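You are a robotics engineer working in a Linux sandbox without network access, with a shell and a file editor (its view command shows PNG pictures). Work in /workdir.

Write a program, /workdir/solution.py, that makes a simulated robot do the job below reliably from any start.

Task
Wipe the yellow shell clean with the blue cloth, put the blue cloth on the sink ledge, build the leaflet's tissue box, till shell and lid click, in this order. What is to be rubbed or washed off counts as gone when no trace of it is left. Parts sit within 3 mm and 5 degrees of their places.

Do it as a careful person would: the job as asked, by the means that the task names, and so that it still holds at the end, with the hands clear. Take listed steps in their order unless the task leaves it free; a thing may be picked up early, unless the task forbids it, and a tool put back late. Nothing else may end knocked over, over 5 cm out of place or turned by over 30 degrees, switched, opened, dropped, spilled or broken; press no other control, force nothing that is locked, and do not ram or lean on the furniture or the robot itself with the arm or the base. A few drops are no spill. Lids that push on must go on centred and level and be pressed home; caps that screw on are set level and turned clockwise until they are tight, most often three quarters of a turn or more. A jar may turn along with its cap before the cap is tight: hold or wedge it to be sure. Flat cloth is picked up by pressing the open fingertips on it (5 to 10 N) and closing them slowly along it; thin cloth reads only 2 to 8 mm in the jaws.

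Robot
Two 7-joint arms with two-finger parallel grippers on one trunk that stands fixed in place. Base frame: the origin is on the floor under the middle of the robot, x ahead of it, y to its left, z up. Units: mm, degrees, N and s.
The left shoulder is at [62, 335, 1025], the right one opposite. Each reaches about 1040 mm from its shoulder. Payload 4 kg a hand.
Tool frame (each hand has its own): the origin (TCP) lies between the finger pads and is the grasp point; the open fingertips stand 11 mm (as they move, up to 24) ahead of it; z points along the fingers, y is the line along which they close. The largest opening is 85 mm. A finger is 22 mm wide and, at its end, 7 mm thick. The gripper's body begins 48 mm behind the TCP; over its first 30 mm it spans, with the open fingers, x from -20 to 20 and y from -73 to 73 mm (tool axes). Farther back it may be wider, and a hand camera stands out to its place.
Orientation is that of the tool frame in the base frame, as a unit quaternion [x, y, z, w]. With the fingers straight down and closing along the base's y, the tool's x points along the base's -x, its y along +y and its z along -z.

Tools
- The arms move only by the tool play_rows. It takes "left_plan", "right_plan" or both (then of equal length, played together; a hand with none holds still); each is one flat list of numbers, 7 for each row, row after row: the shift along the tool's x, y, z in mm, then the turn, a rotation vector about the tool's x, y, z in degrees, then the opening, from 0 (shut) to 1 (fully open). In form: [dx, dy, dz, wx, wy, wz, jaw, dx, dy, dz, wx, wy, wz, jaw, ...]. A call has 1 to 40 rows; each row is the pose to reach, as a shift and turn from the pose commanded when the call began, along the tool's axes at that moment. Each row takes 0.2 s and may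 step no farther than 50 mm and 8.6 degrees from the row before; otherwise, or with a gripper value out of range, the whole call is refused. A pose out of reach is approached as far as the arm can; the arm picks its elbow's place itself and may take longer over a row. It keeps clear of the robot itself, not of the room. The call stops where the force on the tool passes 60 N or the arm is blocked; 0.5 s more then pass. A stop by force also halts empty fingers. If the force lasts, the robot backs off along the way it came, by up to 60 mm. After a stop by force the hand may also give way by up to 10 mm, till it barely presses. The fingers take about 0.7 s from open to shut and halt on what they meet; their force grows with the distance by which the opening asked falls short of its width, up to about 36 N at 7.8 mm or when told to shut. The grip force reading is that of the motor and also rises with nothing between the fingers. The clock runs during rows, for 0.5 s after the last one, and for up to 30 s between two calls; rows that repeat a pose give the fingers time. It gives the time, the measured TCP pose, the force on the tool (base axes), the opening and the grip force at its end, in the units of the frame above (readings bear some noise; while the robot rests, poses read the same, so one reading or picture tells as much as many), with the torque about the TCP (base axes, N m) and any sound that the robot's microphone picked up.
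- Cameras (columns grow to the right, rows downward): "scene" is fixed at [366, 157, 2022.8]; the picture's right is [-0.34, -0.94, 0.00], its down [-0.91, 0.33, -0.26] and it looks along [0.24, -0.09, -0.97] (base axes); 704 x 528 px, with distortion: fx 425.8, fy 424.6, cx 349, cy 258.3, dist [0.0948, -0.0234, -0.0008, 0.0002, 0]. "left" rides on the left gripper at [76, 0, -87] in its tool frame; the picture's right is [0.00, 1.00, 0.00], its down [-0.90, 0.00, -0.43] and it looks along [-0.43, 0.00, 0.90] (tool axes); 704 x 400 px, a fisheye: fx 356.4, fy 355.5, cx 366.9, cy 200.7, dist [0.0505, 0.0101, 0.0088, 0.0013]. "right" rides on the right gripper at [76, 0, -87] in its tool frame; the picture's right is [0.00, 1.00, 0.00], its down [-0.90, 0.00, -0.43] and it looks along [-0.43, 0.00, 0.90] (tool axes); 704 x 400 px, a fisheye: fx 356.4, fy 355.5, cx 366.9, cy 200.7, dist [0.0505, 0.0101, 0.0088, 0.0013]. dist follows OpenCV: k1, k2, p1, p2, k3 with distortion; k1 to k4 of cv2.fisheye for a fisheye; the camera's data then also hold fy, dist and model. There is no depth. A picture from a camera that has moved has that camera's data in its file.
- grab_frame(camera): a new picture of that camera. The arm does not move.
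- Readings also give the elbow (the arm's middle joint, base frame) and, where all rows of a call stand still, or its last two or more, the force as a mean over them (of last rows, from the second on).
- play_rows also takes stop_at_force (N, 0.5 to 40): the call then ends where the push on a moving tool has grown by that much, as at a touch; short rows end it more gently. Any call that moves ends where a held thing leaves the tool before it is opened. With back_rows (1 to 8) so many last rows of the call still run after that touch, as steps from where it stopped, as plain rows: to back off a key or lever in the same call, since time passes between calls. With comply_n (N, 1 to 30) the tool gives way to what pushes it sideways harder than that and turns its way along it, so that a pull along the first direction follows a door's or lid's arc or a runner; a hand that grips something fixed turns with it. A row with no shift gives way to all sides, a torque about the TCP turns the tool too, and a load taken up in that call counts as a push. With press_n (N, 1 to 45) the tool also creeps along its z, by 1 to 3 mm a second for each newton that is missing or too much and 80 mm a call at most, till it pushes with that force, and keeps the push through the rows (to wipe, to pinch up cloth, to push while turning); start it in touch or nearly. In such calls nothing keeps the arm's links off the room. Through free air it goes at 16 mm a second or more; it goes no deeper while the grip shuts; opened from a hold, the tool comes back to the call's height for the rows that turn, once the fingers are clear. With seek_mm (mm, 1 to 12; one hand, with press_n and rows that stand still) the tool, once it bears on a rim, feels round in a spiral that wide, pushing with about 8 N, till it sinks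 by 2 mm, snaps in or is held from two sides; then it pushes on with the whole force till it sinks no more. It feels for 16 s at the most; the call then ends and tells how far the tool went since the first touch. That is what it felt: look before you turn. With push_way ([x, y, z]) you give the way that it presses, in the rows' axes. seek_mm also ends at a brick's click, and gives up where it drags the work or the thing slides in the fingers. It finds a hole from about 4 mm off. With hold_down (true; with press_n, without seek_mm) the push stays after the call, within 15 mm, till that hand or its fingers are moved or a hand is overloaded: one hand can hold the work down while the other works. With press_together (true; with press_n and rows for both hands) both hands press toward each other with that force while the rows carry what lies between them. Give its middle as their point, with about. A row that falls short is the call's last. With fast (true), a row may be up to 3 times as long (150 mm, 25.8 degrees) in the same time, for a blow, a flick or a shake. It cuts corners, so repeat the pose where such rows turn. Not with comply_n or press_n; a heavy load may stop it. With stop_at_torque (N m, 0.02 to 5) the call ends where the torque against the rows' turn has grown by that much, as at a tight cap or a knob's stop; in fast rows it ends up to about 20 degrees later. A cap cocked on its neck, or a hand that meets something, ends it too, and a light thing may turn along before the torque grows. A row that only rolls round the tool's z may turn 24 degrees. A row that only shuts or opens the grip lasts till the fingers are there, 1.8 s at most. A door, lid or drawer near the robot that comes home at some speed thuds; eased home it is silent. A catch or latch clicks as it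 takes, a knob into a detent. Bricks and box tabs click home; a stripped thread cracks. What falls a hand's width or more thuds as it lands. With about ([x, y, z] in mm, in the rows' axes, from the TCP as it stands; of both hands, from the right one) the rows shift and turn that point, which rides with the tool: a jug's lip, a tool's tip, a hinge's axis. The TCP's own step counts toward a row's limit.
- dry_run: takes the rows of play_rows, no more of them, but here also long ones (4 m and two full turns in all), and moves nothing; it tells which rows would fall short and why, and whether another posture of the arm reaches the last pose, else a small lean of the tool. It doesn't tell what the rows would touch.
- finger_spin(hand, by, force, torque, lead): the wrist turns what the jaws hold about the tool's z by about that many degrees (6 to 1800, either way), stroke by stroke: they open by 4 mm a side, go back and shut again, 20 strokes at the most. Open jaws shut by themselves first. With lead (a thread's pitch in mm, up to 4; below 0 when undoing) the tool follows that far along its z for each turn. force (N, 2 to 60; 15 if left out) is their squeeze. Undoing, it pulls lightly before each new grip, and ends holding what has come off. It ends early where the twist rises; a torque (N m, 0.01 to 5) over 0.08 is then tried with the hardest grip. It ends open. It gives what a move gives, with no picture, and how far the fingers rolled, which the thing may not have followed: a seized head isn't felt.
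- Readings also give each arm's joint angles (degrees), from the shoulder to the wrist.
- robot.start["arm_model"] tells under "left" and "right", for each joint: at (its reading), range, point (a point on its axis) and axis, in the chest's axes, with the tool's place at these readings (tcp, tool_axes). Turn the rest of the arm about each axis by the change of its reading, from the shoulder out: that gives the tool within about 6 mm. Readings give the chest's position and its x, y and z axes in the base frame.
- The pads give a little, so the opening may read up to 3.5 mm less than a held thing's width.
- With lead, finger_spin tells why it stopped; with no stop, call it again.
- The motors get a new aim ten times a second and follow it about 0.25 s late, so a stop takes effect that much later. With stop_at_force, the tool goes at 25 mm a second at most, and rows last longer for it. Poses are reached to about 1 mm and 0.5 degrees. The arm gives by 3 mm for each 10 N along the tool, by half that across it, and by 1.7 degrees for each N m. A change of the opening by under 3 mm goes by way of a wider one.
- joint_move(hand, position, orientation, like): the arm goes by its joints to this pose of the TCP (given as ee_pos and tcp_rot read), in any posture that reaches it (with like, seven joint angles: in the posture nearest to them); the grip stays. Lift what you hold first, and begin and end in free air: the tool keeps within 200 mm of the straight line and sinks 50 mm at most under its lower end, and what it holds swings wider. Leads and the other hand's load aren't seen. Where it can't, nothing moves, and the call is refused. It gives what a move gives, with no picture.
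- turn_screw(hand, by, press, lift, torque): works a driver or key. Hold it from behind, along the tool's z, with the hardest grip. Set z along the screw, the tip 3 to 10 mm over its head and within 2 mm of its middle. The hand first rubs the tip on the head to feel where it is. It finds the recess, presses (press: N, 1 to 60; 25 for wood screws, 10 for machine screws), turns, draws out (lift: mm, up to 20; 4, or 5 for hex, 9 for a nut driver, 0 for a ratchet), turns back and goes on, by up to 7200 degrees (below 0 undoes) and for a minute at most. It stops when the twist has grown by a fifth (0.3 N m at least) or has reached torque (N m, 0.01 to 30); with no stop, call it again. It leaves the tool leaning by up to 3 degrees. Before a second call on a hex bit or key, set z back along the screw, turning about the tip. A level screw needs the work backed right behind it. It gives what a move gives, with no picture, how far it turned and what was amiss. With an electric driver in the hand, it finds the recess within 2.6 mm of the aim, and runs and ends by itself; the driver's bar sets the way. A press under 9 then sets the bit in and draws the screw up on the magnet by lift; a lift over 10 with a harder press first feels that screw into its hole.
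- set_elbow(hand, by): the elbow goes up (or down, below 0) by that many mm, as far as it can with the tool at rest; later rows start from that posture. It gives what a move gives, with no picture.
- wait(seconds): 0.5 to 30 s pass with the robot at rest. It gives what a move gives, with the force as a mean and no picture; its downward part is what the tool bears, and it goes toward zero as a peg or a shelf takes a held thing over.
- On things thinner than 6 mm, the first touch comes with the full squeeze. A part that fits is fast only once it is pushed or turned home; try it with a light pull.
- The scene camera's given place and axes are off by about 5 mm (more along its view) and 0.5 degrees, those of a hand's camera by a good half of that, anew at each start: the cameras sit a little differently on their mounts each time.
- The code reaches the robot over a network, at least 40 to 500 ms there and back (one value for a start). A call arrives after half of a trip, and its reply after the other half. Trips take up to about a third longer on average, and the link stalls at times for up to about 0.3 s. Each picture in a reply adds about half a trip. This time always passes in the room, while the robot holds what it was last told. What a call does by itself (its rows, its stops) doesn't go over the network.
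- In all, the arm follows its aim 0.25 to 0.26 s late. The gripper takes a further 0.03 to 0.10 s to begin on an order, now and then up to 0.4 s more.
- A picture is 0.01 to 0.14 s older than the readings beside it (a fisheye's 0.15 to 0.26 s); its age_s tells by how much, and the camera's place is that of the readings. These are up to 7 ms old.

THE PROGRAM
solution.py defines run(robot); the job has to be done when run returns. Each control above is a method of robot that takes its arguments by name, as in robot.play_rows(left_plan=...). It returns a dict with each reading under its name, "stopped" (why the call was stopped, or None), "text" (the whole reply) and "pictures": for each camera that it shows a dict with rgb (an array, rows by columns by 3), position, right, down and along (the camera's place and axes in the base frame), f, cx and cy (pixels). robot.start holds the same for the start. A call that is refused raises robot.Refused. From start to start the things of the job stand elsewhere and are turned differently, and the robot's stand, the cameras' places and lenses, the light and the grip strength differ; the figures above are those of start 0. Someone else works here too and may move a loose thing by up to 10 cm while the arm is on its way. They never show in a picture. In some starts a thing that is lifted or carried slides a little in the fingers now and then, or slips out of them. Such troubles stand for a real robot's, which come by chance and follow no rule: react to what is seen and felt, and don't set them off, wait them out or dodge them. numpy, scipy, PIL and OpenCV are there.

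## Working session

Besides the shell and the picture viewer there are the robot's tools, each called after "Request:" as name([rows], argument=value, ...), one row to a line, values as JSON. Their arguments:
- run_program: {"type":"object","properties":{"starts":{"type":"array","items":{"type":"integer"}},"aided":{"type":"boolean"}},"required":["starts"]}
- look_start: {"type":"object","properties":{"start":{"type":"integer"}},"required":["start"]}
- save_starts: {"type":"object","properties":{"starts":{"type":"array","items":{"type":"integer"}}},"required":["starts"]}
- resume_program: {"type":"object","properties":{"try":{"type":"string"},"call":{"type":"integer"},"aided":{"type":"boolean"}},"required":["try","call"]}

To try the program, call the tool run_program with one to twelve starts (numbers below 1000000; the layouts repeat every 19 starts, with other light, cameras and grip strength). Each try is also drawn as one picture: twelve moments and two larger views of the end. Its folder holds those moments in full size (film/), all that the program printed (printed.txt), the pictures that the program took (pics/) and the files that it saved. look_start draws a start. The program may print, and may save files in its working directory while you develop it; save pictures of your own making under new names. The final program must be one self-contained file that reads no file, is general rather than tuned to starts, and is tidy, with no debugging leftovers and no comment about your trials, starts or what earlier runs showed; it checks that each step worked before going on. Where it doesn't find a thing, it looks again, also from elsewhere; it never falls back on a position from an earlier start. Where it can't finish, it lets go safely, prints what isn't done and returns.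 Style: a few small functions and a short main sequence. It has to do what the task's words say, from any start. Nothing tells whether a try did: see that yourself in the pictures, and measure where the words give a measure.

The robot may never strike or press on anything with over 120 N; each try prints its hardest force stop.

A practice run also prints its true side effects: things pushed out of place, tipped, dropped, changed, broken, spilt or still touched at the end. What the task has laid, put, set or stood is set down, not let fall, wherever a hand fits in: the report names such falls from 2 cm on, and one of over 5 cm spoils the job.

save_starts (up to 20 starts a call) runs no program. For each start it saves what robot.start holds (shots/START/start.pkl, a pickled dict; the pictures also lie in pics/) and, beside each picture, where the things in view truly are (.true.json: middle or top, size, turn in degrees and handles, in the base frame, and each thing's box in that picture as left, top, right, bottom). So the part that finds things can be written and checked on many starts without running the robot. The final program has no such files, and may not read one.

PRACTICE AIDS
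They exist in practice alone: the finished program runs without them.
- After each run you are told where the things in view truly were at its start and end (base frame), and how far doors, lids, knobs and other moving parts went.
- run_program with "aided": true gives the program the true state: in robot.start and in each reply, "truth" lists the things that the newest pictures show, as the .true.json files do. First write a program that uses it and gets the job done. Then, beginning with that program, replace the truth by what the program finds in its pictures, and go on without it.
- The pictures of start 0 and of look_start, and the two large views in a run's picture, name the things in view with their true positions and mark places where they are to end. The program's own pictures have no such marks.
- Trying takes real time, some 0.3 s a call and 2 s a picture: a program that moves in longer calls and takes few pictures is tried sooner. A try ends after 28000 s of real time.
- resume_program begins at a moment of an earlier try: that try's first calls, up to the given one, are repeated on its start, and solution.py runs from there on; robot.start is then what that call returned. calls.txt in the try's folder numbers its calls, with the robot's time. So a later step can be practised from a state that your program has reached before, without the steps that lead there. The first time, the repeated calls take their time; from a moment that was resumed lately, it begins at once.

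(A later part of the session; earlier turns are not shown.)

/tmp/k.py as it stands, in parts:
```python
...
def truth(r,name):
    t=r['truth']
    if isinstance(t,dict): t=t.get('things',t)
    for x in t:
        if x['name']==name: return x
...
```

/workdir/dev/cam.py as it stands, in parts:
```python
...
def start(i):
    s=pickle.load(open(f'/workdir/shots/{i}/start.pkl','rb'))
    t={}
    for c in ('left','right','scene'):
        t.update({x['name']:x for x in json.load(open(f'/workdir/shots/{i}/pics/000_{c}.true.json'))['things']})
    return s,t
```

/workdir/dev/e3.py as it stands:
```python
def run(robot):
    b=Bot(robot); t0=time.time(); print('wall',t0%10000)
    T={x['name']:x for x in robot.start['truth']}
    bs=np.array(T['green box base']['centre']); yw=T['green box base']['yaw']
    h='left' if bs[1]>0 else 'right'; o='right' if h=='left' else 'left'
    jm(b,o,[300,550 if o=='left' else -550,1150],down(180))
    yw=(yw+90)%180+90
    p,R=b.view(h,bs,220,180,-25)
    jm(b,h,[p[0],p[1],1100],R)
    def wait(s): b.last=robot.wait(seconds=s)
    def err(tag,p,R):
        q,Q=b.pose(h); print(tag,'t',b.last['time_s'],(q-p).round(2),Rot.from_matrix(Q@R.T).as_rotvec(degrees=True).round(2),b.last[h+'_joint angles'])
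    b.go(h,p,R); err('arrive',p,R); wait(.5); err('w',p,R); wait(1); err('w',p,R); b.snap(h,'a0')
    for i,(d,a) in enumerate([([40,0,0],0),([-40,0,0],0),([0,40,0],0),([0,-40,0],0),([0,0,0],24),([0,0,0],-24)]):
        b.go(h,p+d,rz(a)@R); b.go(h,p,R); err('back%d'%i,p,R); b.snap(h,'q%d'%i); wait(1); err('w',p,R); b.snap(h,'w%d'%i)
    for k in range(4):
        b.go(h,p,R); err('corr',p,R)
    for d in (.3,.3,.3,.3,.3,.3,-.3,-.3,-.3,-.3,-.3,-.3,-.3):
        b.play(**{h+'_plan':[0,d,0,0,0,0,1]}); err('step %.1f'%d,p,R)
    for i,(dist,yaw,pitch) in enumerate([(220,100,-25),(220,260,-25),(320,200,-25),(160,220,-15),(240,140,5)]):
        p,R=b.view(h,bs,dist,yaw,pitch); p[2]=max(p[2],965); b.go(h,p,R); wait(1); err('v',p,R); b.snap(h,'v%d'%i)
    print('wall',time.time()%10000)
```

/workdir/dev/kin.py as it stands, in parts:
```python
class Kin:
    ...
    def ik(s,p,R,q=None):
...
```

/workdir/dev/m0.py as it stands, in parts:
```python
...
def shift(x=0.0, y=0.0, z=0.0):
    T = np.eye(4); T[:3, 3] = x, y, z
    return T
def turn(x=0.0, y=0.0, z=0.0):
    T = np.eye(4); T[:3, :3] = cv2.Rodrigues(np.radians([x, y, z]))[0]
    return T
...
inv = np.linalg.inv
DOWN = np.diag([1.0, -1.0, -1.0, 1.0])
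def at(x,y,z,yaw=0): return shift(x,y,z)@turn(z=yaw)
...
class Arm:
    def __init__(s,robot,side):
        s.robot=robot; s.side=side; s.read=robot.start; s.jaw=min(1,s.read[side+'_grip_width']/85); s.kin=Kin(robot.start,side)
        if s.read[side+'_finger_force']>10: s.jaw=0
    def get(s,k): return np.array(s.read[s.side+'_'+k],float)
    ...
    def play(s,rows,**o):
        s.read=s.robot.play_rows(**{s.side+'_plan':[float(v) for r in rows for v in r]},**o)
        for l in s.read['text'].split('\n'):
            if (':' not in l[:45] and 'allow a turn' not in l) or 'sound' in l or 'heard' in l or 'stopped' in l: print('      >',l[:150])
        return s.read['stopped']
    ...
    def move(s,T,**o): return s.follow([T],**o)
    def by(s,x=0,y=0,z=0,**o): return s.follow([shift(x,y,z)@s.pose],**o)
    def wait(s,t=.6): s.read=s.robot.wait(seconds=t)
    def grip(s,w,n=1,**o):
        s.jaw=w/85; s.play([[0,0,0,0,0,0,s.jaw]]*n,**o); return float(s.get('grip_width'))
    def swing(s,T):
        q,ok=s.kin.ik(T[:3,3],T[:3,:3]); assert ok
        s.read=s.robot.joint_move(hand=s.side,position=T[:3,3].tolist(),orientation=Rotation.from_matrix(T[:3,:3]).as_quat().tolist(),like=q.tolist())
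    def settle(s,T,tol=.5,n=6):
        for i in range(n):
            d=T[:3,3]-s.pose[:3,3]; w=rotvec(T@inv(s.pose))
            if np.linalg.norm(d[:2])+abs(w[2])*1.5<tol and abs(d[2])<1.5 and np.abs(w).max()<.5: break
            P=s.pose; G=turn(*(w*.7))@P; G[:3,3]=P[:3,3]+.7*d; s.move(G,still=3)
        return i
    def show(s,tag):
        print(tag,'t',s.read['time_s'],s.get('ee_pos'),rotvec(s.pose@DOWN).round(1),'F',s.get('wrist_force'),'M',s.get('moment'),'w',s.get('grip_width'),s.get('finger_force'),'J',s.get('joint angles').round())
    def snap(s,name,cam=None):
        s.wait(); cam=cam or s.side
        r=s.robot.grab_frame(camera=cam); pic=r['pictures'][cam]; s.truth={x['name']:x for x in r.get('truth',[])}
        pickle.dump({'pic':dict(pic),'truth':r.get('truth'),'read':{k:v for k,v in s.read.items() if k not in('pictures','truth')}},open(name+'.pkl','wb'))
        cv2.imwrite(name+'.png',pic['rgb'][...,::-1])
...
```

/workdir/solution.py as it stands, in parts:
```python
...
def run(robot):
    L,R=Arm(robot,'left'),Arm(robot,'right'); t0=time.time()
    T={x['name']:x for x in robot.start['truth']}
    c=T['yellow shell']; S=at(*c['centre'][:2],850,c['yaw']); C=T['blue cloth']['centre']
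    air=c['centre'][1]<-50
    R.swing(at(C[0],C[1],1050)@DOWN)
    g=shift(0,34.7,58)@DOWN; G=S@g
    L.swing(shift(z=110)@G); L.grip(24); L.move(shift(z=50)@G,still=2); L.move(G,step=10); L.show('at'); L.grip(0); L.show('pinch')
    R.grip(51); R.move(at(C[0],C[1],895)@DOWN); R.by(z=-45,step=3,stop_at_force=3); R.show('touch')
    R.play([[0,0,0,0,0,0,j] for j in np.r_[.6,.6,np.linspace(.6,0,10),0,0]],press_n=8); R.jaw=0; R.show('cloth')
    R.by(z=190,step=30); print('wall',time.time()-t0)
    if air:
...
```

```bash
cd /workdir/dev; cat > e6.py <<'EOF'
def run(robot):
    L,R=Arm(robot,'left'),Arm(robot,'right')
    T={x['name']:x for x in robot.start['truth']}
    def look():
        for cam in ('scene',):
            T.update({x['name']:x for x in robot.grab_frame(camera=cam)['truth']})
    def pose(n):
        c=T[n]; return at(c['centre'][0],c['centre'][1],c['foot_top_z'][0],c['yaw'])
    def rel(A,n,tag):
        A.snap(tag); T.update(A.truth); c=T[n]; B=pose('green box base')
        print('   REL',n,(inv(B)@np.r_[c['centre'],1])[:3].round(1),c['yaw']-T['green box base']['yaw'],c['tilt'],c['foot_top_z'],'base',T['green box base']['centre'],T['green box base']['yaw'])
    def put(A,n,g,place,op,rel_op,lift,hover,press=0):
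        P=pose(n); B=pose('green box base'); best=None
        for f in (0,180):
          for f2 in ((0,) if n=='yellow shell' else (0,180)):
            gg=g@turn(z=f); G=P@gg; H=B@place@turn(z=f2)@gg
            qs=[A.kin.ik(X[:3,3],X[:3,:3]) for X in (G,H,shift(z=hover)@H)]
            if all(o for q,o in qs):
                c=max(abs(q[6]) for q,o in qs)
                if best is None or c<best[0]: best=c,gg,G,H,f2
        c,gg,G,H,f2=best; print(n,'J7',c)
        U=G.copy(); U[2,3]=1030
        A.swing(U); A.grip(op); A.move(shift(z=45)@G,still=2); A.snap(n[-4:]+'0'); A.move(G,step=10,still=2); A.settle(G); A.grip(0); A.show('grip')
        A.by(z=25,step=8); A.move(U); A.snap(n[-4:]+'1'); print('   held',A.truth.get(n))
        V=H.copy(); V[2,3]=max(1030,H[2,3]+hover)
        A.move(V); A.move(shift(z=hover)@H,still=2); A.settle(shift(z=hover)@H); rel(A,n,n[-4:]+'2')
        for k in range(12):
            z=A.pose[2,3]-H[2,3]; st=A.move(shift(z=max(z-max(4,hover/4),-6))@H,step=3,stop_at_force=6); A.wait(); A.show('  down %.1f'%(A.pose[2,3]-H[2,3]))
            if st or z<-4: break
        rel(A,n,n[-4:]+'3')
        if press:
            for f in (10,20,30,40):
                A.play([[0,0,0,0,0,0,0]]*6,press_n=f); A.show('  press %d %.1f'%(f,A.pose[2,3]-H[2,3]))
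                if 'click' in A.read['text']: print(A.read['text'][-300:]); break
        A.grip(rel_op); A.by(z=60,step=15); rel(A,n,n[-4:]+'4'); V[2,3]=1040; A.move(V)
    R.swing(at(380,-380,1100)@DOWN)
    put(L,'slim tissue pack',shift(z=42)@DOWN,shift(-24,0,3),85,75,0,30)
    put(L,'steel press frame',shift(z=18.5)@DOWN,shift(-24,0,55),70,70,0,20)
    put(L,'yellow shell',shift(z=62)@DOWN,shift(0,0,3),85,85,0,80,1)
    put(L,'green divider',shift(z=82)@turn(z=90)@DOWN,shift(51.5,0,5),20,14,0,85)
    L.swing(at(380,380,1100)@DOWN)
    put(R,'toothpick pot',shift(z=102)@DOWN,shift(75.5,0,3),55,50,0,88)
    R.swing(at(380,-380,1100)@DOWN)
    put(L,'quilted lid',shift(z=23)@DOWN,shift(-25,0,74),85,85,0,25,1)
    L.by(z=30); L.snap('end')
EOF
cat m0.py kin.py e6.py > ../solution.py
```

```text
(no output)
```

Request:
run_program(starts=[9], aided=true)

```text
start 9: the program ran to its end; ended at 384 s after 270 calls; force stops 0; side effects: none; picture: runs/007_start9/film.png
truly, at the start (base frame, mm): blue cloth middle [394.0, -403.0, 856.0], its own corners [[345.0, -290.0, 851.0], [347.0, -308.0, 860.0], [361.0, -293.0, 857.0], [359.0, -298.0, 855.0]], 27% lying open; yellow shell middle [493.0, -109.0, 889.0], turned -75.0 degrees; sink ledge top [387.0, -435.0, 850.0], turned -90.0 degrees; green box base middle [511.0, 101.0, 859.0], turned -173.0 degrees; slim tissue pack middle [457.0, 253.0, 876.0], turned 76.0 degrees; steel press frame middle [410.0, 490.0, 880.0], turned -90.0 degrees; green divider middle [465.0, 363.0, 894.0], turned -90.0 degrees; toothpick pot middle [623.0, -159.0, 897.0], turned -17.0 degrees; quilted lid middle [508.0, 490.0, 879.0], turned -90.0 degrees
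truly, at the end (base frame, mm): blue cloth middle [394.0, -403.0, 856.0], its own corners [[345.0, -290.0, 851.0], [347.0, -308.0, 860.0], [361.0, -293.0, 857.0], [359.0, -298.0, 855.0]], 27% lying open; yellow shell middle [512.0, 99.0, 895.0], turned -174.0 degrees; sink ledge top [387.0, -435.0, 850.0], turned -90.0 degrees; green box base middle [512.0, 99.0, 859.0], turned -174.0 degrees; slim tissue pack middle [535.0, 105.0, 882.0], turned 7.0 degrees; steel press frame middle [540.0, 105.0, 916.0], turned -173.0 degrees; green divider middle [465.0, 363.0, 894.0], turned -90.0 degrees; toothpick pot middle [437.0, 92.0, 903.0], turned 7.0 degrees; quilted lid middle [518.0, 490.0, 876.0], turned -86.0 degrees; tissue box leaflet middle [850.0, 194.0, 983.0], turned -89.0 degrees; pine parts board middle [510.0, 455.0, 861.0], turned -90.0 degrees
truly, parts that move: left top drawer slides from 0 (shut) to 400 (open) mm: 0 at the start, 0 to 0 on the way, 0 at the end
2] F [ 0.4 -0.1 -0.5] M [-0.06  0.02  0.01] w 34.4 33.7 J [ 45.  39.  -7.  67.   4.  75. -44.]
   REL toothpick pot [75.5 -0.2 53. ] 181.0 0 [856.0, 950.0] base [510.0, 102.0, 859.0] -173.0
   REL toothpick pot [75.7  0.8 53. ] 181.0 0 [856.0, 950.0] base [510.0, 102.0, 859.0] -173.0
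quilted lid J7 70.15363854863021
grip t 334.5 [507.3 490.  894.6] [-0.3  0.1 90.3] F [-0.6  0.4 -0.2] M [-0.03  0.01  0.01] w 72.0 33.7 J [-20.  31.   1.  94.  -1.  55. -70.]
      > stopped in row 3 (left hand): the held thing left the tool; the commanded pose is now the measured one
   held {'name': 'quilted lid', 'centre': [518.0, 490.0, 876.0], 'size': [150.0, 72.0, 14.0], 'yaw': -86.0, 'tilt': 7, 'foot_top_z': [864.0, 888.0]}
   REL quilted lid [ -55.2 -384.1   26. ] 87.0 7 [864.0, 888.0] base [510.0, 102.0, 859.0] -173.0
  down 17.6 t 355.7 [534.4 105.  964.6] [-0.1  0.   6.9] F [-1.2  0.1  0.3] M [ 0.   -0.01  0.01] w 0.2 26.2 J [ 13.  35. -21.  76.  12.  72. -42.]
  down 11.6 t 358.1 [534.8 104.5 958.6] [-0.1  0.   6.9] F [ 1.1  0.7 -0.2] M [ 0.01  0.03 -0.03] w 0.2 26.6 J [ 13.  35. -21.  76.  12.  71. -42.]
  down 5.5 t 360.5 [536.4 104.1 952.5] [0.2 0.1 7.3] F [ 0.4 -0.1 -0.1] M [ 0.01  0.02 -0.01] w 0.2 25.6 J [ 14.  36. -20.  76.  13.  70. -42.]
  down -0.8 t 362.9 [534.6 105.  946.2] [0.2 0.1 7.3] F [-0.4 -0.4  0.4] M [0.03 0.02 0.  ] w 0.2 26.3 J [ 14.  36. -20.  78.  13.  69. -42.]
  down -6.5 t 365.1 [534.3 105.6 940.5] [-0.3  0.   6.8] F [-0.2  0.8  0.1] M [-0.01 -0.02  0.04] w 0.2 26.5 J [ 13.  36. -20.  79.  13.  68. -42.]
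  down -6.7 t 367.1 [535.  104.5 940.3] [0.2 0.  6.8] F [ 0.3  0.  -0.3] M [-0.01 -0.01  0.  ] w 0.2 26.2 J [ 14.  36. -20.  78.  13.  68. -42.]
   REL quilted lid [ -55.2 -384.1   26. ] 87.0 7 [864.0, 888.0] base [510.0, 102.0, 859.0] -173.0
  press 10 -15.1 t 370.3 [534.8 104.3 931.9] [ 0.1 -0.1  6.8] F [-2.5  0.6 10.3] M [0.01 0.09 0.  ] w 0.2 24.5 J [ 14.  36. -20.  79.  13.  67. -42.]
  press 20 -15.1 t 372.1 [534.8 104.2 931.9] [ 0.1 -0.1  6.8] F [-5.4  3.3 19.6] M [ 0.05  0.23 -0.02] w 0.2 23.7 J [ 14.  36. -20.  79.  13.  66. -42.]
  press 30 -15.2 t 373.9 [534.8 104.2 931.8] [ 0.  -0.2  6.8] F [-6.9  5.4 29.3] M [ 0.11  0.29 -0.02] w 0.2 24.0 J [ 14.  36. -20.  79.  13.  66. -42.]
  press 40 -15.2 t 375.7 [535.  104.1 931.8] [ 0.  -0.3  6.8] F [-10.7   7.2  41.6] M [ 0.13  0.47 -0.01] w 0.2 23.6 J [ 14.  36. -20.  79.  13.  66. -42.]
   REL quilted lid [ -46.8 -388.2   26. ] 88.0 7 [864.0, 888.0] base [512.0, 99.0, 859.0] -174.0
```

```bash
cd /workdir; sed -e 's/ J \[.*//' runs/007_start9/printed.txt | head -90 | cut -c1-170
```

```text
slim tissue pack J7 86.75705278131049
grip t 35.6 [457.5 253.2 892.5] [-0.2  0.  75.7] F [0.3 0.1 0.1] M [ 0.   -0.01  0.01] w 56.9 33.6
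   held {'name': 'slim tissue pack', 'centre': [456.0, 255.0, 1014.0], 'size': [136.0, 57.0, 52.0], 'yaw': 76.0, 'tilt': 0, 'foot_top_z': [987.0, 1040.0]}
   REL slim tissue pack [-23.2  -0.2  58. ] 180.0 0 [882.0, 934.0] base [511.0, 101.0, 859.0] -173.0
  down 22.6 t 54.5 [534.4 104.5 917.6] [ 0.3 -0.2  7. ] F [ 0.2  0.  -0.6] M [-0.02 -0.03  0.02] w 56.9 33.3
  down 14.3 t 57.0 [536.  103.9 909.3] [-0.3  0.1  6.9] F [ 0.7  0.2 -0.1] M [-0.02 -0.01 -0.05] w 56.9 34.2
  down 7.9 t 59.4 [534.  103.4 902.9] [ 0.3 -0.2  7. ] F [ 0.3  0.8 -0.3] M [-0.01  0.03 -0.02] w 56.9 33.1
      > stopped in row 3 (left hand): the force on the tool changed by as much as was asked; the commanded pose now lies on the row's line, as far along as th
  down 3.3 t 62.1 [535.3 104.6 898.3] [-0.3  0.2  6.9] F [-0.1  0.   0.9] M [ 0.04 -0.04 -0.02] w 56.9 33.5
   REL slim tissue pack [-24.3  -1.   32. ] 180.0 0 [856.0, 908.0] base [511.0, 101.0, 859.0] -173.0
   REL slim tissue pack [-24.3  -1.   32. ] 180.0 0 [856.0, 908.0] base [511.0, 101.0, 859.0] -173.0
steel press frame J7 65.19443134772281
grip t 83.4 [410.2 490.  890. ] [-0.3  0.1 90.2] F [ 0.3 -0.3  1.5] M [-0.07  0.01  0.01] w 56.2 33.7
   held {'name': 'steel press frame', 'centre': [408.0, 490.0, 1020.0], 'size': [132.0, 56.0, 17.0], 'yaw': -90.0, 'tilt': 1, 'foot_top_z': [1010.0, 1029.0]}
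   REL steel press frame [-25.2   0.1  84. ] 0.0 0 [925.0, 943.0] base [511.0, 101.0, 859.0] -173.0
  down 16.0 t 105.3 [534.3 104.3 939.5] [-0.3  0.3  7.2] F [ 0.6  0.5 -0.7] M [ 0.01 -0.01 -0.01] w 56.2 33.7
  down 11.2 t 107.5 [535.6 103.8 934.7] [-0.3 -0.1  7.3] F [ 0.8 -0.4 -1.2] M [0.   0.03 0.02] w 56.2 33.4
  down 4.9 t 109.7 [534.2 103.4 928.4] [ 0.2 -0.1  6.8] F [-0.1  0.1 -1.6] M [ 0.03 -0.05  0.01] w 56.2 33.4
      > stopped in row 2 (left hand): the force on the tool changed by as much as was asked; the commanded pose now lies on the row's line, as far along as th
  down 3.8 t 112.2 [534.3 104.  927.3] [ 0.3 -0.1  6.7] F [0.1 0.4 0.4] M [0.03 0.01 0.02] w 56.2 33.6
   REL steel press frame [-23.2  -0.2  68. ] 0.0 1 [909.0, 927.0] base [511.0, 101.0, 859.0] -173.0
   REL steel press frame [-23.2  -0.2  66. ] 0.0 0 [908.0, 925.0] base [511.0, 101.0, 859.0] -173.0
yellow shell J7 146.25121723516875
grip t 137.9 [ 493.5 -108.9  911.8] [  0.2   0.2 -74.9] F [-0.8  0.2 -0.2] M [-0.05  0.01 -0.01] w 72.1 34.0
   held {'name': 'yellow shell', 'centre': [494.0, -110.0, 1008.0], 'size': [200.0, 72.0, 78.0], 'yaw': -75.0, 'tilt': 0, 'foot_top_z': [968.0, 1048.0]}
   REL yellow shell [  0.   0. 121.] 0.0 0 [932.0, 1011.0] base [511.0, 101.0, 859.0] -173.0
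  down 59.7 t 156.4 [510.8 101.  974.7] [   0.2   -0.3 -173. ] F [-0.2 -0.3 -1.1] M [0.   0.   0.03] w 72.1 33.4
  down 40.3 t 159.6 [512.3 100.6 955.3] [  -0.     0.3 -173. ] F [-0.4 -0.6 -0.9] M [0.06 0.01 0.01] w 72.1 33.2
  down 19.9 t 162.8 [511.4 100.8 934.9] [   0.2   -0.3 -173. ] F [-0.5 -0.3 -1.4] M [0.03 0.   0.01] w 72.1 33.6
      > heard: snap
  down 2.7 t 166.0 [510.9 100.8 917.7] [   0.5   -0.2 -173. ] F [1.  0.8 3.2] M [ 0.1  -0.06 -0.05] w 72.1 33.5
      > stopped in row 3 (left hand): the force on the tool changed by as much as was asked; the commanded pose now lies on the row's line, as far along as th
  down 3.1 t 168.4 [509.8 101.1 918.1] [   0.3    0.2 -173.1] F [-0.2 -0.1 -0.3] M [-0.06 -0.26 -0.02] w 72.1 33.4
   REL yellow shell [ 0. -0. 45.] 0.0 0 [856.0, 935.0] base [510.0, 101.0, 859.0] -173.0
  press 10 2.8 t 171.6 [509.8 101.3 917.8] [   0.3   -0.2 -173.1] F [-1.8 -0.3  8.4] M [-0.11 -0.21 -0.01] w 72.1 33.5
  press 20 2.8 t 173.4 [509.8 101.3 917.8] [   0.3   -0.2 -173.1] F [-4.5  2.6 17.6] M [-0.03  0.   -0.06] w 72.1 33.6
  press 30 2.7 t 175.2 [509.9 101.2 917.7] [   0.3   -0.  -173.1] F [-6.6  2.9 28.8] M [ 0.05  0.14 -0.01] w 72.1 34.2
  press 40 -9.8 t 177.0 [511.7 101.2 905.2] [   0.5    0.3 -173.1] F [-3.6  3.7 30.1] M [ 0.1   0.08 -0.02] w 72.1 33.5
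   REL yellow shell [ 0. -0. 45.] 0.0 0 [856.0, 934.0] base [510.0, 102.0, 859.0] -173.0
green divider J7 52.758011306410175
grip t 206.5 [466.  363.1 941.1] [0.  0.1 0.3] F [ 0.  -0.6 -0.4] M [-0.01 -0.01  0.01] w 3.2 28.9
      > stopped in row 1 (left hand): the held thing left the tool; the commanded pose is now the measured one
   held {'name': 'green divider', 'centre': [465.0, 363.0, 894.0], 'size': [3.0, 65.0, 70.0], 'yaw': -90.0, 'tilt': 0, 'foot_top_z': [859.0, 929.0]}
   REL green divider [  12.9 -264.5   44. ] 83.0 0 [859.0, 929.0] base [510.0, 102.0, 859.0] -173.0
  down 65.2 t 227.2 [ 460.    94.7 1002.2] [  0.    0.  -82.7] F [-0.2  0.2  0.6] M [0.02 0.01 0.  ] w 0.0 25.7
  down 43.1 t 230.6 [457.2  96.8 980.1] [  0.    0.  -82.7] F [ 0.  -0.4 -0.3] M [-0.01 -0.02 -0.02] w 0.0 26.5
  down 21.1 t 234.0 [459.   94.8 958.1] [  0.    0.  -83.2] F [-0.3  0.2  0.3] M [-0.01  0.03 -0.01] w 0.0 26.0
  down 1.1 t 237.4 [460.6  95.7 938.1] [  0.    0.  -83.2] F [ 0.  -0.1  0.4] M [0.04 0.03 0.04] w 0.0 26.2
  down -5.4 t 239.9 [458.5  96.1 931.6] [  0.    0.  -83.2] F [-0.6  0.4 -0.5] M [ 0.03  0.01 -0.02] w 0.0 26.3
  down -6.6 t 241.9 [458.7  95.9 930.4] [  0.    0.  -82.7] F [ 0.1 -2.  -0.5] M [ 0.02  0.   -0.03] w 0.0 25.6
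   REL green divider [  12.9 -264.5   44. ] 83.0 0 [859.0, 929.0] base [510.0, 102.0, 859.0] -173.0
   REL green divider [  12.9 -264.5   44. ] 83.0 0 [859.0, 929.0] base [510.0, 102.0, 859.0] -173.0
toothpick pot J7 41.3070983892627
grip t 270.1 [ 623.1 -159.5  952.3] [  0.    0.  -17.2] F [ 0.9 -0.1  0.3] M [ 0.01 -0.01  0.  ] w 34.4 33.6
   held {'name': 'toothpick pot', 'centre': [623.0, -158.0, 972.0], 'size': [34.0, 34.0, 94.0], 'yaw': -17.0, 'tilt': 0, 'foot_top_z': [925.0, 1019.0]}
   REL toothpick pot [ 76.5  -0.3 138. ] 180.0 0 [941.0, 1035.0] base [510.0, 102.0, 859.0] -173.0
  down 65.3 t 290.5 [ 435.5   93.  1020.3] [-0.3  0.1  7.2] F [ 0.4 -0.1 -0.1] M [ 0.02  0.   -0.01] w 34.4 33.2
  down 43.9 t 293.9 [433.   91.8 998.9] [ 0.3 -0.3  7.2] F [ 0.2 -0.7 -0.1] M [-0.03 -0.03 -0.01] w 34.4 33.4
  down 22.0 t 297.3 [435.9  94.3 977. ] [-0.1  0.   6.8] F [-0.6 -0.6 -0.2] M [-0.02  0.02  0.01] w 34.4 34.0
  down 3.2 t 300.8 [435.2  92.5 958.2] [-0.1  0.   7.2] F [-0.3 -0.9  4.7] M [-0.01  0.01 -0.01] w 34.4 33.8
      > stopped in row 3 (right hand): the force on the tool changed by as much as was asked; the commanded pose now lies on the row's line, as far along as t
  down 3.3 t 303.2 [435.3  92.7 958.3] [-0.2  0.1  7.2] F [ 0.4 -0.1 -0.5] M [-0.06  0.02  0.01] w 34.4 33.7
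   REL toothpick pot [75.5 -0.2 53. ] 181.0 0 [856.0, 950.0] base [510.0, 102.0, 859.0] -173.0
   REL toothpick pot [75.7  0.8 53. ] 181.0 0 [856.0, 950.0] base [510.0, 102.0, 859.0] -173.0
quilted lid J7 70.15363854863021
grip t 334.5 [507.3 490.  894.6] [-0.3  0.1 90.3] F [-0.6  0.4 -0.2] M [-0.03  0.01  0.01] w 72.0 33.7
      > stopped in row 3 (left hand): the held thing left the tool; the commanded pose is now the measured one
   held {'name': 'quilted lid', 'centre': [518.0, 490.0, 876.0], 'size': [150.0, 72.0, 14.0], 'yaw': -86.0, 'tilt': 7, 'foot_top_z': [864.0, 888.0]}
   REL quilted lid [ -55.2 -384.1   26. ] 87.0 7 [864.0, 888.0] base [510.0, 102.0, 859.0] -173.0
  down 17.6 t 355.7 [534.4 105.  964.6] [-0.1  0.   6.9] F [-1.2  0.1  0.3] M [ 0.   -0.01  0.01] w 0.2 26.2
  down 11.6 t 358.1 [534.8 104.5 958.6] [-0.1  0.   6.9] F [ 1.1  0.7 -0.2] M [ 0.01  0.03 -0.03] w 0.2 26.6
  down 5.5 t 360.5 [536.4 104.1 952.5] [0.2 0.1 7.3] F [ 0.4 -0.1 -0.1] M [ 0.01  0.02 -0.01] w 0.2 25.6
  down -0.8 t 362.9 [534.6 105.  946.2] [0.2 0.1 7.3] F [-0.4 -0.4  0.4] M [0.03 0.02 0.  ] w 0.2 26.3
  down -6.5 t 365.1 [534.3 105.6 940.5] [-0.3  0.   6.8] F [-0.2  0.8  0.1] M [-0.01 -0.02  0.04] w 0.2 26.5
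  down -6.7 t 367.1 [535.  104.5 940.3] [0.2 0.  6.8] F [ 0.3  0.  -0.3] M [-0.01 -0.01  0.  ] w 0.2 26.2
   REL quilted lid [ -55.2 -384.1   26. ] 87.0 7 [864.0, 888.0] base [510.0, 102.0, 859.0] -173.0
  press 10 -15.1 t 370.3 [534.8 104.3 931.9] [ 0.1 -0.1  6.8] F [-2.5  0.6 10.3] M [0.01 0.09 0.  ] w 0.2 24.5
  press 20 -15.1 t 372.1 [534.8 104.2 931.9] [ 0.1 -0.1  6.8] F [-5.4  3.3 19.6] M [ 0.05  0.23 -0.02] w 0.2 23.7
  press 30 -15.2 t 373.9 [534.8 104.2 931.8] [ 0.  -0.2  6.8] F [-6.9  5.4 29.3] M [ 0.11  0.29 -0.02] w 0.2 24.0
  press 40 -15.2 t 375.7 [535.  104.1 931.8] [ 0.  -0.3  6.8] F [-10.7   7.2  41.6] M [ 0.13  0.47 -0.01] w 0.2 23.6
   REL quilted lid [ -46.8 -388.2   26. ] 88.0 7 [864.0, 888.0] base [512.0, 99.0, 859.0] -174.0
```

```bash
cd /workdir; python3 dev/mont.py runs/007_start9/{ider0,ider1," lid0"," lid1",hell2,hell4}.png -o v/a.png -c 2; grep -n -B3 -A3 "left the tool" runs/007_start9/calls.txt | cut -c1-250; head -5 runs/007_start9/calls.txt | cut -c1-300
```

```text
1 7.2 s joint_move
2 19.6 s joint_move
3 20.5 s play_rows
4 22.1 s play_rows
5 23.3 s wait
```

View /workdir/v/a.png

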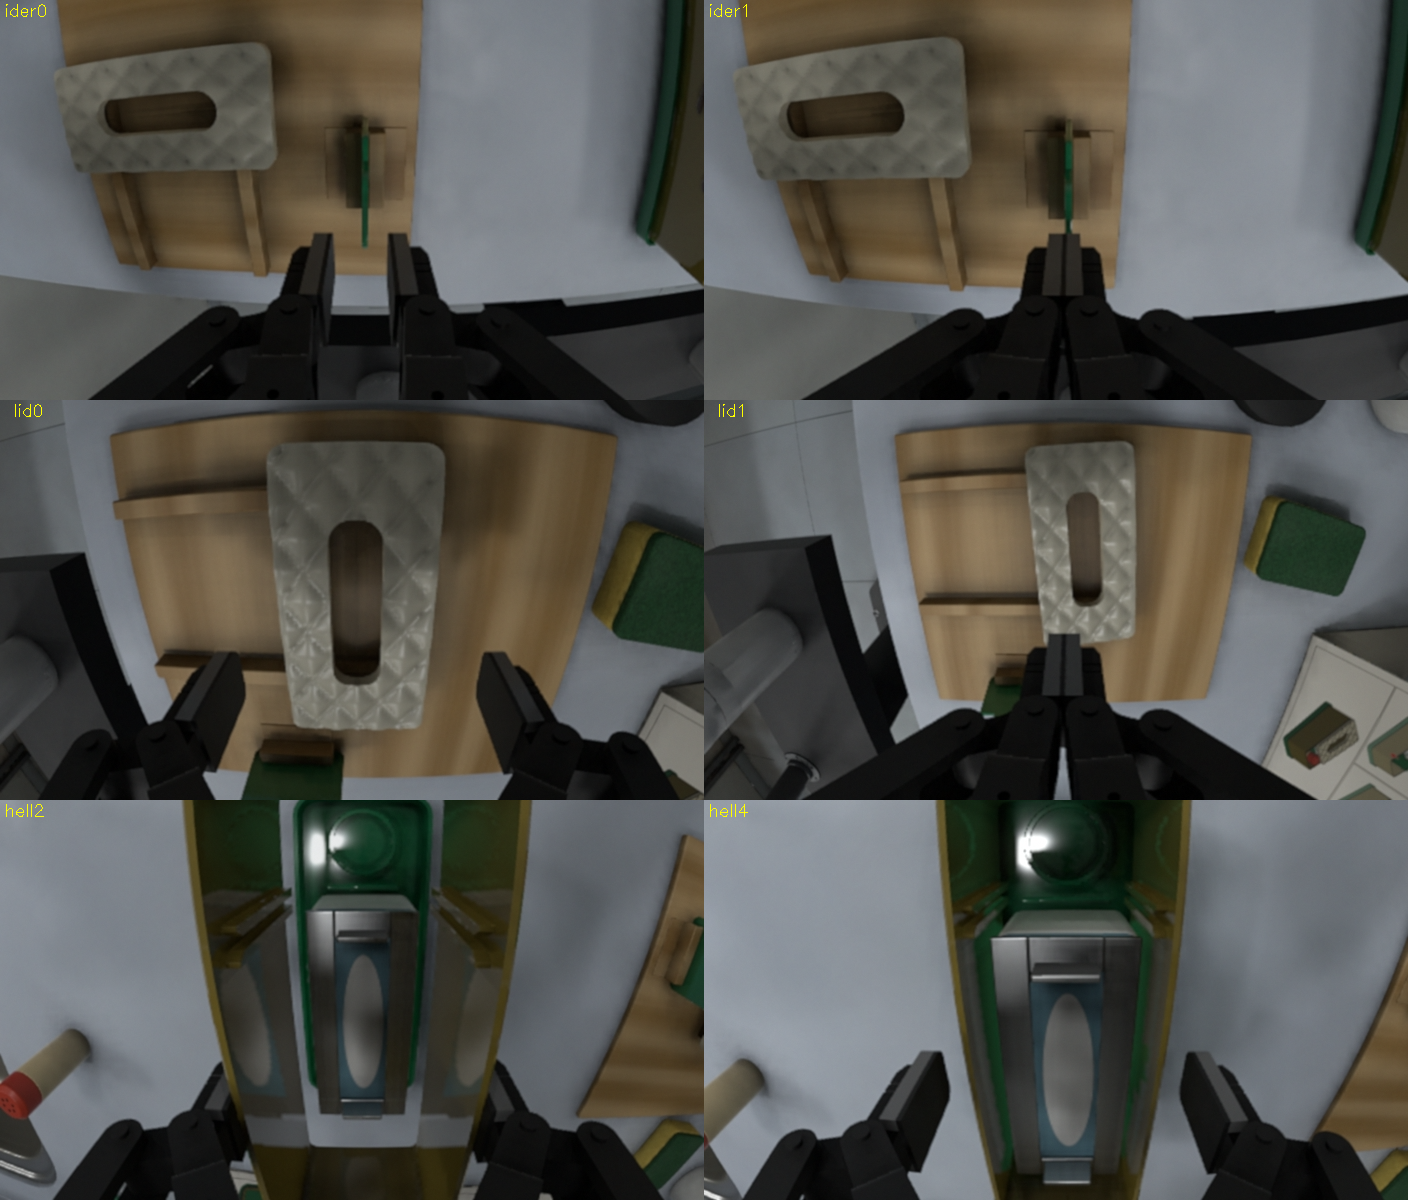

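```bash
cd /workdir; awk '$2>176 && $2<212' runs/007_start9/calls.txt | tr '\n' ';'; cd dev; cat > e7.py <<'EOF'
def run(robot):
    L,R=Arm(robot,'left'),Arm(robot,'right')
    T={}
    for c in ('scene','left'): T.update({x['name']:x for x in robot.grab_frame(camera=c)['truth']})
    def pose(n):
        c=T[n]; return at(c['centre'][0],c['centre'][1],c['foot_top_z'][0],c['yaw'])
    n='green divider'; P=pose(n); print(P[:3,3])
    for z in (82,82,76,70):
        G=P@shift(z=z)@turn(z=90)@DOWN
        L.grip(20); L.move(shift(z=30)@G,still=2); L.move(G,step=10,still=2); L.settle(G); L.grip(0); L.show('grip %d'%z); L.wait(); L.show('   ')
        for k in range(3):
            st=L.by(z=4,step=2); L.show('  up'); 
            if st: break
        L.snap('d%d'%z); print(L.truth.get(n))
        if not st: L.move(G,step=3,stop_at_force=4)
    L.grip(20); L.by(z=80)
    T.update(L.truth); n='quilted lid'; P=pose(n); L.grip(85)
    for z in (23,20,17):
        G=P@shift(z=z)@turn(z=180)@DOWN
        L.move(shift(z=70)@G,still=2); L.move(G,step=10,still=2); L.settle(G); L.grip(0); L.show('grip %d'%z); L.wait(); L.show('   ')
        for k in range(3):
            st=L.by(z=4,step=2); L.show('  up'); 
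            if st: break
        L.snap('l%d'%z); print(L.truth.get(n))
        if not st: L.move(G,step=3,stop_at_force=4)
        L.grip(85); L.snap('x'); T.update(L.truth); P=pose(n)
EOF
cat m0.py kin.py e7.py > ../solution.py
```

```text
120 177.0 s play_rows;121 178.8 s play_rows;122 180.4 s play_rows;123 181.6 s wait;124 181.7 s grab_frame;125 183.2 s play_rows;126 190.6 s joint_move;127 192.0 s play_rows;128 193.4 s play_rows;129 194.6 s wait;130 194.7 s grab_frame;131 196.8 s play_rows;132 198.2 s play_rows;133 199.6 s play_rows;134 201.0 s play_rows;135 202.4 s play_rows;136 203.8 s play_rows;137 205.2 s play_rows;138 206.5 s play_rows;139 207.9 s play_rows;140 208.6 s play_rows;141 209.8 s wait;142 209.9 s grab_frame;
```

Request:
resume_program(try="007_start9", call=126, aided=true)

```text
start 9: the program ran to its end; ended at 337 s after 117 calls; force stops 0; side effects: none; picture: runs/008_start9/film.png
truly, at the start (base frame, mm): blue cloth middle [394.0, -403.0, 856.0], its own corners [[345.0, -290.0, 851.0], [347.0, -308.0, 860.0], [361.0, -293.0, 857.0], [359.0, -298.0, 855.0]], 27% lying open; yellow shell middle [493.0, -109.0, 889.0], turned -75.0 degrees; sink ledge top [387.0, -435.0, 850.0], turned -90.0 degrees; green box base middle [511.0, 101.0, 859.0], turned -173.0 degrees; slim tissue pack middle [457.0, 253.0, 876.0], turned 76.0 degrees; steel press frame middle [410.0, 490.0, 880.0], turned -90.0 degrees; green divider middle [465.0, 363.0, 894.0], turned -90.0 degrees; toothpick pot middle [623.0, -159.0, 897.0], turned -17.0 degrees; quilted lid middle [508.0, 490.0, 879.0], turned -90.0 degrees
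truly, at the end (base frame, mm): blue cloth middle [394.0, -403.0, 856.0], its own corners [[345.0, -290.0, 851.0], [347.0, -308.0, 860.0], [361.0, -293.0, 857.0], [359.0, -298.0, 855.0]], 27% lying open; yellow shell middle [510.0, 102.0, 895.0], turned -173.0 degrees; sink ledge top [387.0, -435.0, 850.0], turned -90.0 degrees; green box base middle [510.0, 102.0, 859.0], turned -173.0 degrees; slim tissue pack middle [534.0, 106.0, 882.0], turned 7.0 degrees; steel press frame middle [533.0, 105.0, 916.0], turned -173.0 degrees; green divider middle [467.0, 363.0, 894.0], turned -90.0 degrees; toothpick pot middle [623.0, -159.0, 897.0], turned -17.0 degrees; quilted lid middle [509.0, 491.0, 879.0], turned -89.0 degrees; pine parts board middle [510.0, 455.0, 861.0], turned -90.0 degrees; sponge middle [705.0, 495.0, 866.0]; sink plug middle [660.0, 630.0, 873.0], turned -90.0 degrees; mug middle [780.0, 655.0, 897.0], turned 140.0 degrees; dish brush middle [665.0, 815.0, 870.0], turned -85.0 degrees; tissue box leaflet middle [850.0, 194.0, 983.0], turned -89.0 degrees
truly, parts that move: left top drawer slides from 0 (shut) to 400 (open) mm: 0 at the start, 0 to 0 on the way, 0 at the end
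  0.6] M [0.   0.01 0.  ] w 72.2 34.2 J [ -6.  32.  21.  94. -14.  56. -58.]
  up t 287.4 [507.2 490.6 899.2] [-0.4  0.1 89.8] F [ 0.3  0.  -0.5] M [-0.02  0.   -0.01] w 72.2 33.6 J [ -6.  32.  21.  94. -13.  57. -58.]
  up t 288.6 [507.8 488.5 903.5] [-0.4  0.1 89.8] F [0.1 0.3 0. ] M [-0.02 -0.04  0.01] w 72.2 33.6 J [ -6.  31.  21.  94. -13.  58. -58.]
  up t 289.8 [507.  489.1 907.6] [-0.4  0.1 89.8] F [ 0.  -0.2 -0.1] M [0.   0.03 0.03] w 72.2 33.0 J [ -6.  31.  21.  94. -13.  58. -58.]
{'name': 'quilted lid', 'centre': [507.0, 490.0, 892.0], 'size': [150.0, 72.0, 14.0], 'yaw': -90.0, 'tilt': 0, 'foot_top_z': [885.0, 899.0]}
grip 20 t 309.4 [507.5 491.4 892.4] [-0.3  0.4 89.8] F [ 0.2  0.5 -0.1] M [ 0.    0.04 -0.01] w 72.0 34.1 J [ -6.  32.  21.  94. -14.  56. -58.]
    t 310.6 [507.5 491.4 892.4] [-0.3  0.4 89.8] F [-0.6 -0.4 -0.1] M [ 0.01 -0.01  0.02] w 72.0 33.6 J [ -6.  32.  21.  94. -14.  56. -58.]
  up t 311.8 [507.3 490.6 896.1] [-0.3  0.4 89.8] F [ 0.5  0.1 -1. ] M [-0.02 -0.01 -0.05] w 72.0 33.6 J [ -6.  32.  21.  94. -14.  57. -58.]
  up t 313.0 [507.5 490.8 899.3] [-0.3  0.3 89.8] F [-1.   1.  -0.2] M [ 0.02 -0.04 -0.02] w 72.0 33.4 J [ -6.  32.  21.  94. -14.  57. -58.]
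  up t 314.2 [506.9 489.3 903.5] [-0.1  0.4 89.8] F [-0.3  0.2 -0.8] M [ 0.04 -0.01  0.03] w 72.0 33.9 J [ -6.  31.  22.  94. -13.  58. -58.]
{'name': 'quilted lid', 'centre': [507.0, 489.0, 890.0], 'size': [150.0, 72.0, 14.0], 'yaw': -90.0, 'tilt': 0, 'foot_top_z': [883.0, 897.0]}
      > stopped in row 4 (left hand): the force on the tool changed by as much as was asked; the commanded pose now lies on the row's line, as far along as th
grip 17 t 326.7 [507.9 491.3 889. ] [-0.3  0.3 91. ] F [0.5 0.8 0.5] M [-0.02  0.    0.02] w 72.0 34.1 J [ -6.  33.  22.  95. -14.  56. -58.]
    t 327.9 [507.9 491.3 889. ] [-0.3  0.3 91. ] F [-0.5 -0.1 -0.6] M [-0.03  0.04 -0.02] w 72.0 33.8 J [ -6.  33.  22.  95. -14.  56. -58.]
  up t 329.1 [506.4 490.9 893.3] [-0.4  0.1 91. ] F [-1.   0.5 -0.1] M [-0.03 -0.01 -0.02] w 72.0 33.4 J [ -6.  32.  22.  95. -14.  56. -58.]
  up t 330.3 [507.2 492.1 896.5] [-0.3  0.3 90.9] F [-0.1 -0.3 -0.9] M [ 0.02  0.   -0.01] w 72.0 33.5 J [ -6.  32.  22.  94. -14.  57. -58.]
  up t 331.5 [507.1 492.2 901.2] [-0.4  0.1 91. ] F [ 0.4  0.1 -0.4] M [ 0.   -0.02  0.02] w 72.0 33.6 J [ -6.  32.  22.  94. -14.  57. -58.]
{'name': 'quilted lid', 'centre': [507.0, 492.0, 891.0], 'size': [150.0, 72.0, 14.0], 'yaw': -89.0, 'tilt': 0, 'foot_top_z': [884.0, 898.0]}
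```

```bash
cd /workdir; sed -e 's/ J \[.*//' -e 's/ M \[[^]]*\]//' runs/008_start9/printed.txt | head -34 | cut -c1-170; python3 dev/mont.py runs/008_start9/{d82,d70,l23,l17}.png -o v/a.png -c 2
```

```text
[465. 363. 859.]
grip 82 t 199.6 [464.8 363.1 941.2] [-0.1  0.2  0.1] F [ 0.7 -0.4 -0.7] w 2.8 28.6
    t 200.8 [464.8 363.1 941.2] [-0.1  0.2  0.1] F [0.  0.5 0.2] w 2.8 28.8
  up t 202.0 [464.2 362.4 944.6] [0.1 0.2 0. ] F [-0.3  0.9  0. ] w 2.8 28.6
  up t 203.2 [464.8 363.4 947.9] [0.  0.2 0. ] F [-1.4 -1.  -0.8] w 2.8 28.8
  up t 204.4 [464.2 363.2 953.1] [0.1 0.1 0. ] F [ 0.9 -0.4 -0.1] w 0.2 26.3
{'name': 'green divider', 'centre': [465.0, 363.0, 894.0], 'size': [3.0, 65.0, 70.0], 'yaw': -90.0, 'tilt': 0, 'foot_top_z': [859.0, 929.0]}
      > stopped in row 2 (left hand): the force on the tool changed by as much as was asked; the commanded pose now lies on the row's line, as far along as th
grip 82 t 214.6 [464.4 363.1 940.4] [ 0.2 -0.2  0.1] F [ 0.2 -0.6 -0.5] w 2.8 28.4
    t 215.8 [464.5 363.1 940.4] [ 0.2 -0.2  0.1] F [0.  0.6 0. ] w 2.8 28.9
  up t 217.1 [465.  363.  944.2] [ 0.2 -0.2  0.1] F [-0.5 -0.6  0. ] w 2.8 28.7
  up t 218.3 [465.7 363.3 950.2] [ 0.2 -0.2  0.1] F [-0.5  0.6 -1. ] w 2.8 28.7
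  up t 219.5 [465.9 363.  954.4] [ 0.2 -0.2  0.1] F [-0.5 -0.5  0.8] w 2.8 28.7
{'name': 'green divider', 'centre': [468.0, 363.0, 908.0], 'size': [3.0, 65.0, 70.0], 'yaw': -90.0, 'tilt': 0, 'foot_top_z': [873.0, 943.0]}
      > stopped in row 5 (left hand): the force on the tool changed by as much as was asked; the commanded pose now lies on the row's line, as far along as th
grip 76 t 236.2 [465.  363.  934.4] [0.2 0.1 0.1] F [-0.3 -0.5  0.7] w 2.9 28.1
    t 237.4 [465.  363.  934.4] [0.2 0.1 0.1] F [-0.5 -0.8 -0.7] w 2.9 28.6
  up t 238.6 [466.2 363.3 938.6] [0.1 0.1 0.1] F [0.  0.2 0.2] w 2.9 28.8
  up t 239.8 [465.3 363.1 942.4] [0.2 0.1 0.1] F [-0.9  0.2  0.8] w 2.9 28.7
  up t 241.0 [464.6 363.2 946.7] [0.2 0.1 0.1] F [ 0.5  0.5 -0.7] w 2.9 28.7
{'name': 'green divider', 'centre': [466.0, 363.0, 906.0], 'size': [3.0, 65.0, 70.0], 'yaw': -90.0, 'tilt': 0, 'foot_top_z': [871.0, 941.0]}
      > stopped in row 4 (left hand): the force on the tool changed by as much as was asked; the commanded pose now lies on the row's line, as far along as th
grip 70 t 257.6 [464.9 363.2 928.9] [-0.3  0.1 -0.2] F [ 0.2 -0.7  0.7] w 2.7 29.0
    t 258.7 [464.9 363.2 928.9] [-0.3  0.1 -0.2] F [-0.6 -0.5  0. ] w 2.7 29.1
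  up t 259.9 [464.9 363.9 933.1] [-0.3  0.  -0.2] F [-0.4 -1.4  0.1] w 2.7 28.6
  up t 261.2 [464.8 363.8 938.1] [-0.3  0.  -0.2] F [-0.2  0.3 -0.2] w 2.7 28.9
  up t 262.4 [465.4 363.1 941.3] [-0.2  0.  -0.2] F [-0.4 -0.6  0.2] w 2.7 29.0
{'name': 'green divider', 'centre': [467.0, 363.0, 906.0], 'size': [3.0, 65.0, 70.0], 'yaw': -90.0, 'tilt': 0, 'foot_top_z': [871.0, 941.0]}
grip 23 t 285.0 [507.7 489.4 894.9] [-0.3  0.3 89.8] F [0.9 0.4 1. ] w 72.2 33.0
    t 286.2 [507.7 489.4 894.9] [-0.3  0.3 89.8] F [-0.1 -1.2  0.6] w 72.2 34.2
  up t 287.4 [507.2 490.6 899.2] [-0.4  0.1 89.8] F [ 0.3  0.  -0.5] w 72.2 33.6
  up t 288.6 [507.8 488.5 903.5] [-0.4  0.1 89.8] F [0.1 0.3 0. ] w 72.2 33.6
  up t 289.8 [507.  489.1 907.6] [-0.4  0.1 89.8] F [ 0.  -0.2 -0.1] w 72.2 33.0
{'name': 'quilted lid', 'centre': [507.0, 490.0, 892.0], 'size': [150.0, 72.0, 14.0], 'yaw': -90.0, 'tilt': 0, 'foot_top_z': [885.0, 899.0]}
```

View /workdir/v/a.png

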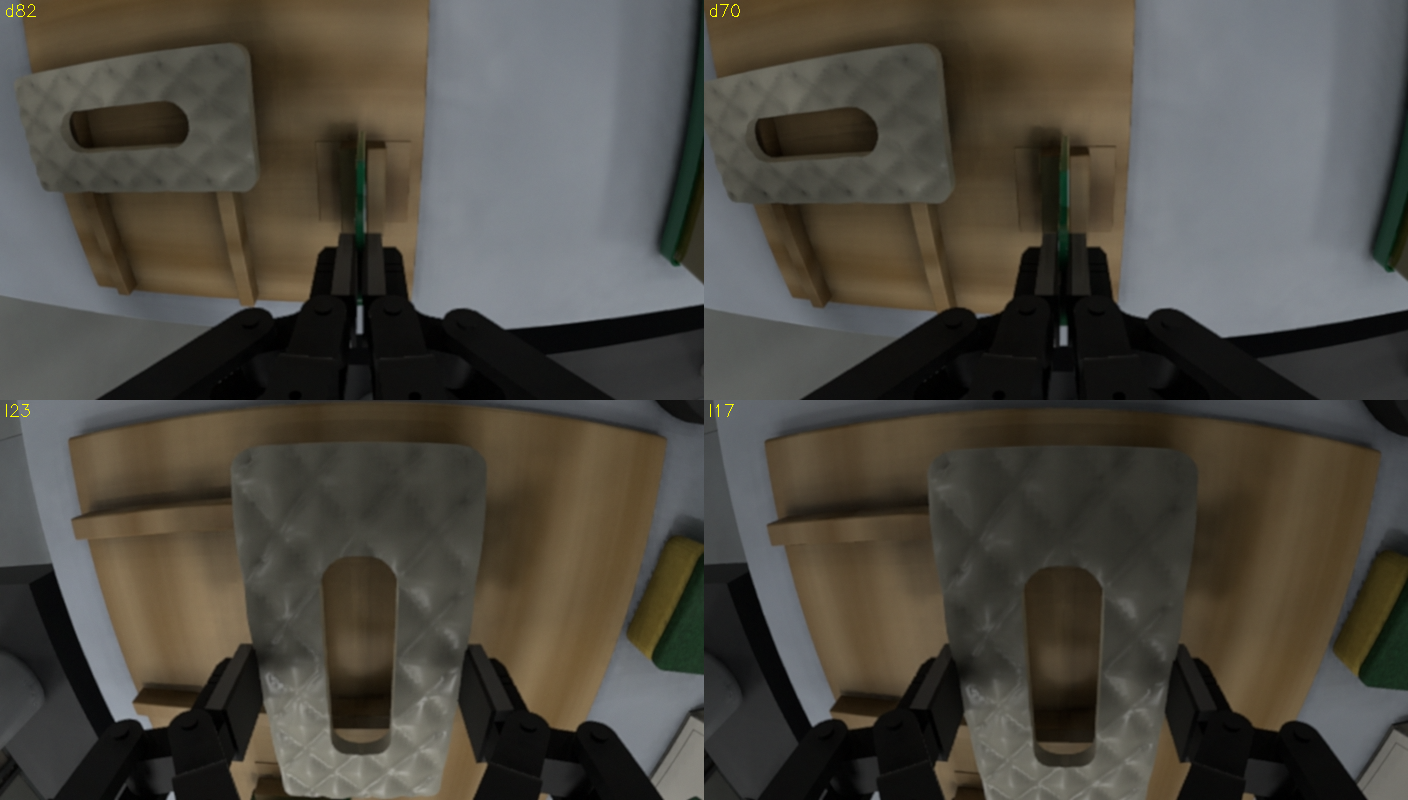

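```bash
cd /workdir/dev; cat > e8.py <<'EOF'
def run(robot):
    L,R=Arm(robot,'left'),Arm(robot,'right')
    T={x['name']:x for x in robot.start['truth']}
    names=['quilted lid','steel press frame','green divider','slim tissue pack','yellow shell','green box base','toothpick pot','blue cloth']
    log=open('log.txt','w')
    def P(*a): print(*a,file=log,flush=True)
    def upd(A,tag,held=None):
        for x in A.read.get('truth',[]):
            n=x['name']
            if n in T and n!=held and 'centre' in x and np.abs(np.subtract(x['centre'],T[n]['centre'])).max()>4: P('   MOVED',tag,A.read['time_s'],n,T[n]['centre'],T[n].get('yaw'),'->',x['centre'],x.get('yaw'),x.get('tilt'),'tcp',A.pose[:3,3].round())
            T[n]=x
    def pose(n):
        c=T[n]; return at(c['centre'][0],c['centre'][1],c['foot_top_z'][0],c['yaw'])
    def state(A,n,tag):
        upd(A,tag,n); c=T[n]; P('  ',tag,A.read['time_s'],'z',A.pose[2,3].round(),(inv(A.pose)@np.r_[c['centre'],1])[:3].round(),'tilt',c['tilt'],'w',A.get('grip_width'),(A.read['stopped'] or '')[:60])
    grips={'quilted lid':(shift(z=19)@DOWN,85),'steel press frame':(shift(z=15)@DOWN,70),'green divider':(shift(z=72)@turn(z=90)@DOWN,20),'slim tissue pack':(shift(z=40)@DOWN,85),'yellow shell':(shift(z=60)@DOWN,85),'toothpick pot':(shift(z=92)@DOWN,60)}
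    for n in ['slim tissue pack','steel press frame','yellow shell','green divider','toothpick pot','quilted lid']:
        if n not in T: continue
        g,op=grips[n]; best=None
        for A in (L,R):
            for f in (0,180):
                G=pose(n)@g@turn(z=f); U=G.copy(); U[2,3]=1020
                qs=[A.kin.ik(X[:3,3],X[:3,:3]) for X in (G,U)]
                if all(o for q,o in qs):
                    c=max(abs(q[6]) for q,o in qs)+np.linalg.norm(G[:2,3]-A.kin.sh[:2])
                    if best is None or c<best[0]: best=c,A,f,U
        if best is None: continue
        c,A,f,U=best; O=R if A is L else L; P(n,A.side)
        if abs(O.pose[1,3])<330: O.swing(at(380,380*O.kin.sign,1100)@DOWN)
        A.swing(U); A.grip(op); A.read=robot.grab_frame(camera=A.side)|{k:v for k,v in A.read.items() if k!='truth'}; upd(A,'above')
        G=pose(n)@g@turn(z=f); A.move(shift(z=50)@G,still=2); upd(A,'near'); G=pose(n)@g@turn(z=f); A.move(shift(z=50)@G,still=2)
        A.move(G,step=10,still=2); upd(A,'at'); A.grip(0); state(A,n,'grip'); U=G.copy(); U[2,3]=1020
        lost=False
        for tag,X in (('20',shift(z=20)@G),('50',shift(z=50)@G),('up',U),('away',shift(-60,100*A.kin.sign,15)@U),('back',U),('low',shift(z=12)@G)):
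            A.move(X,step=20,still=2); state(A,n,tag)
            if A.get('grip_width')<1: lost=True; break
        if not lost: A.by(z=-25,step=4,stop_at_force=4); state(A,n,'down')
        A.grip(op); A.move(U); state(A,n,'left')
EOF
cat m0.py kin.py e8.py | sed "s/print('      >',l\[:150\])/pass/" > ../solution.py
```

```text
(no output)
```

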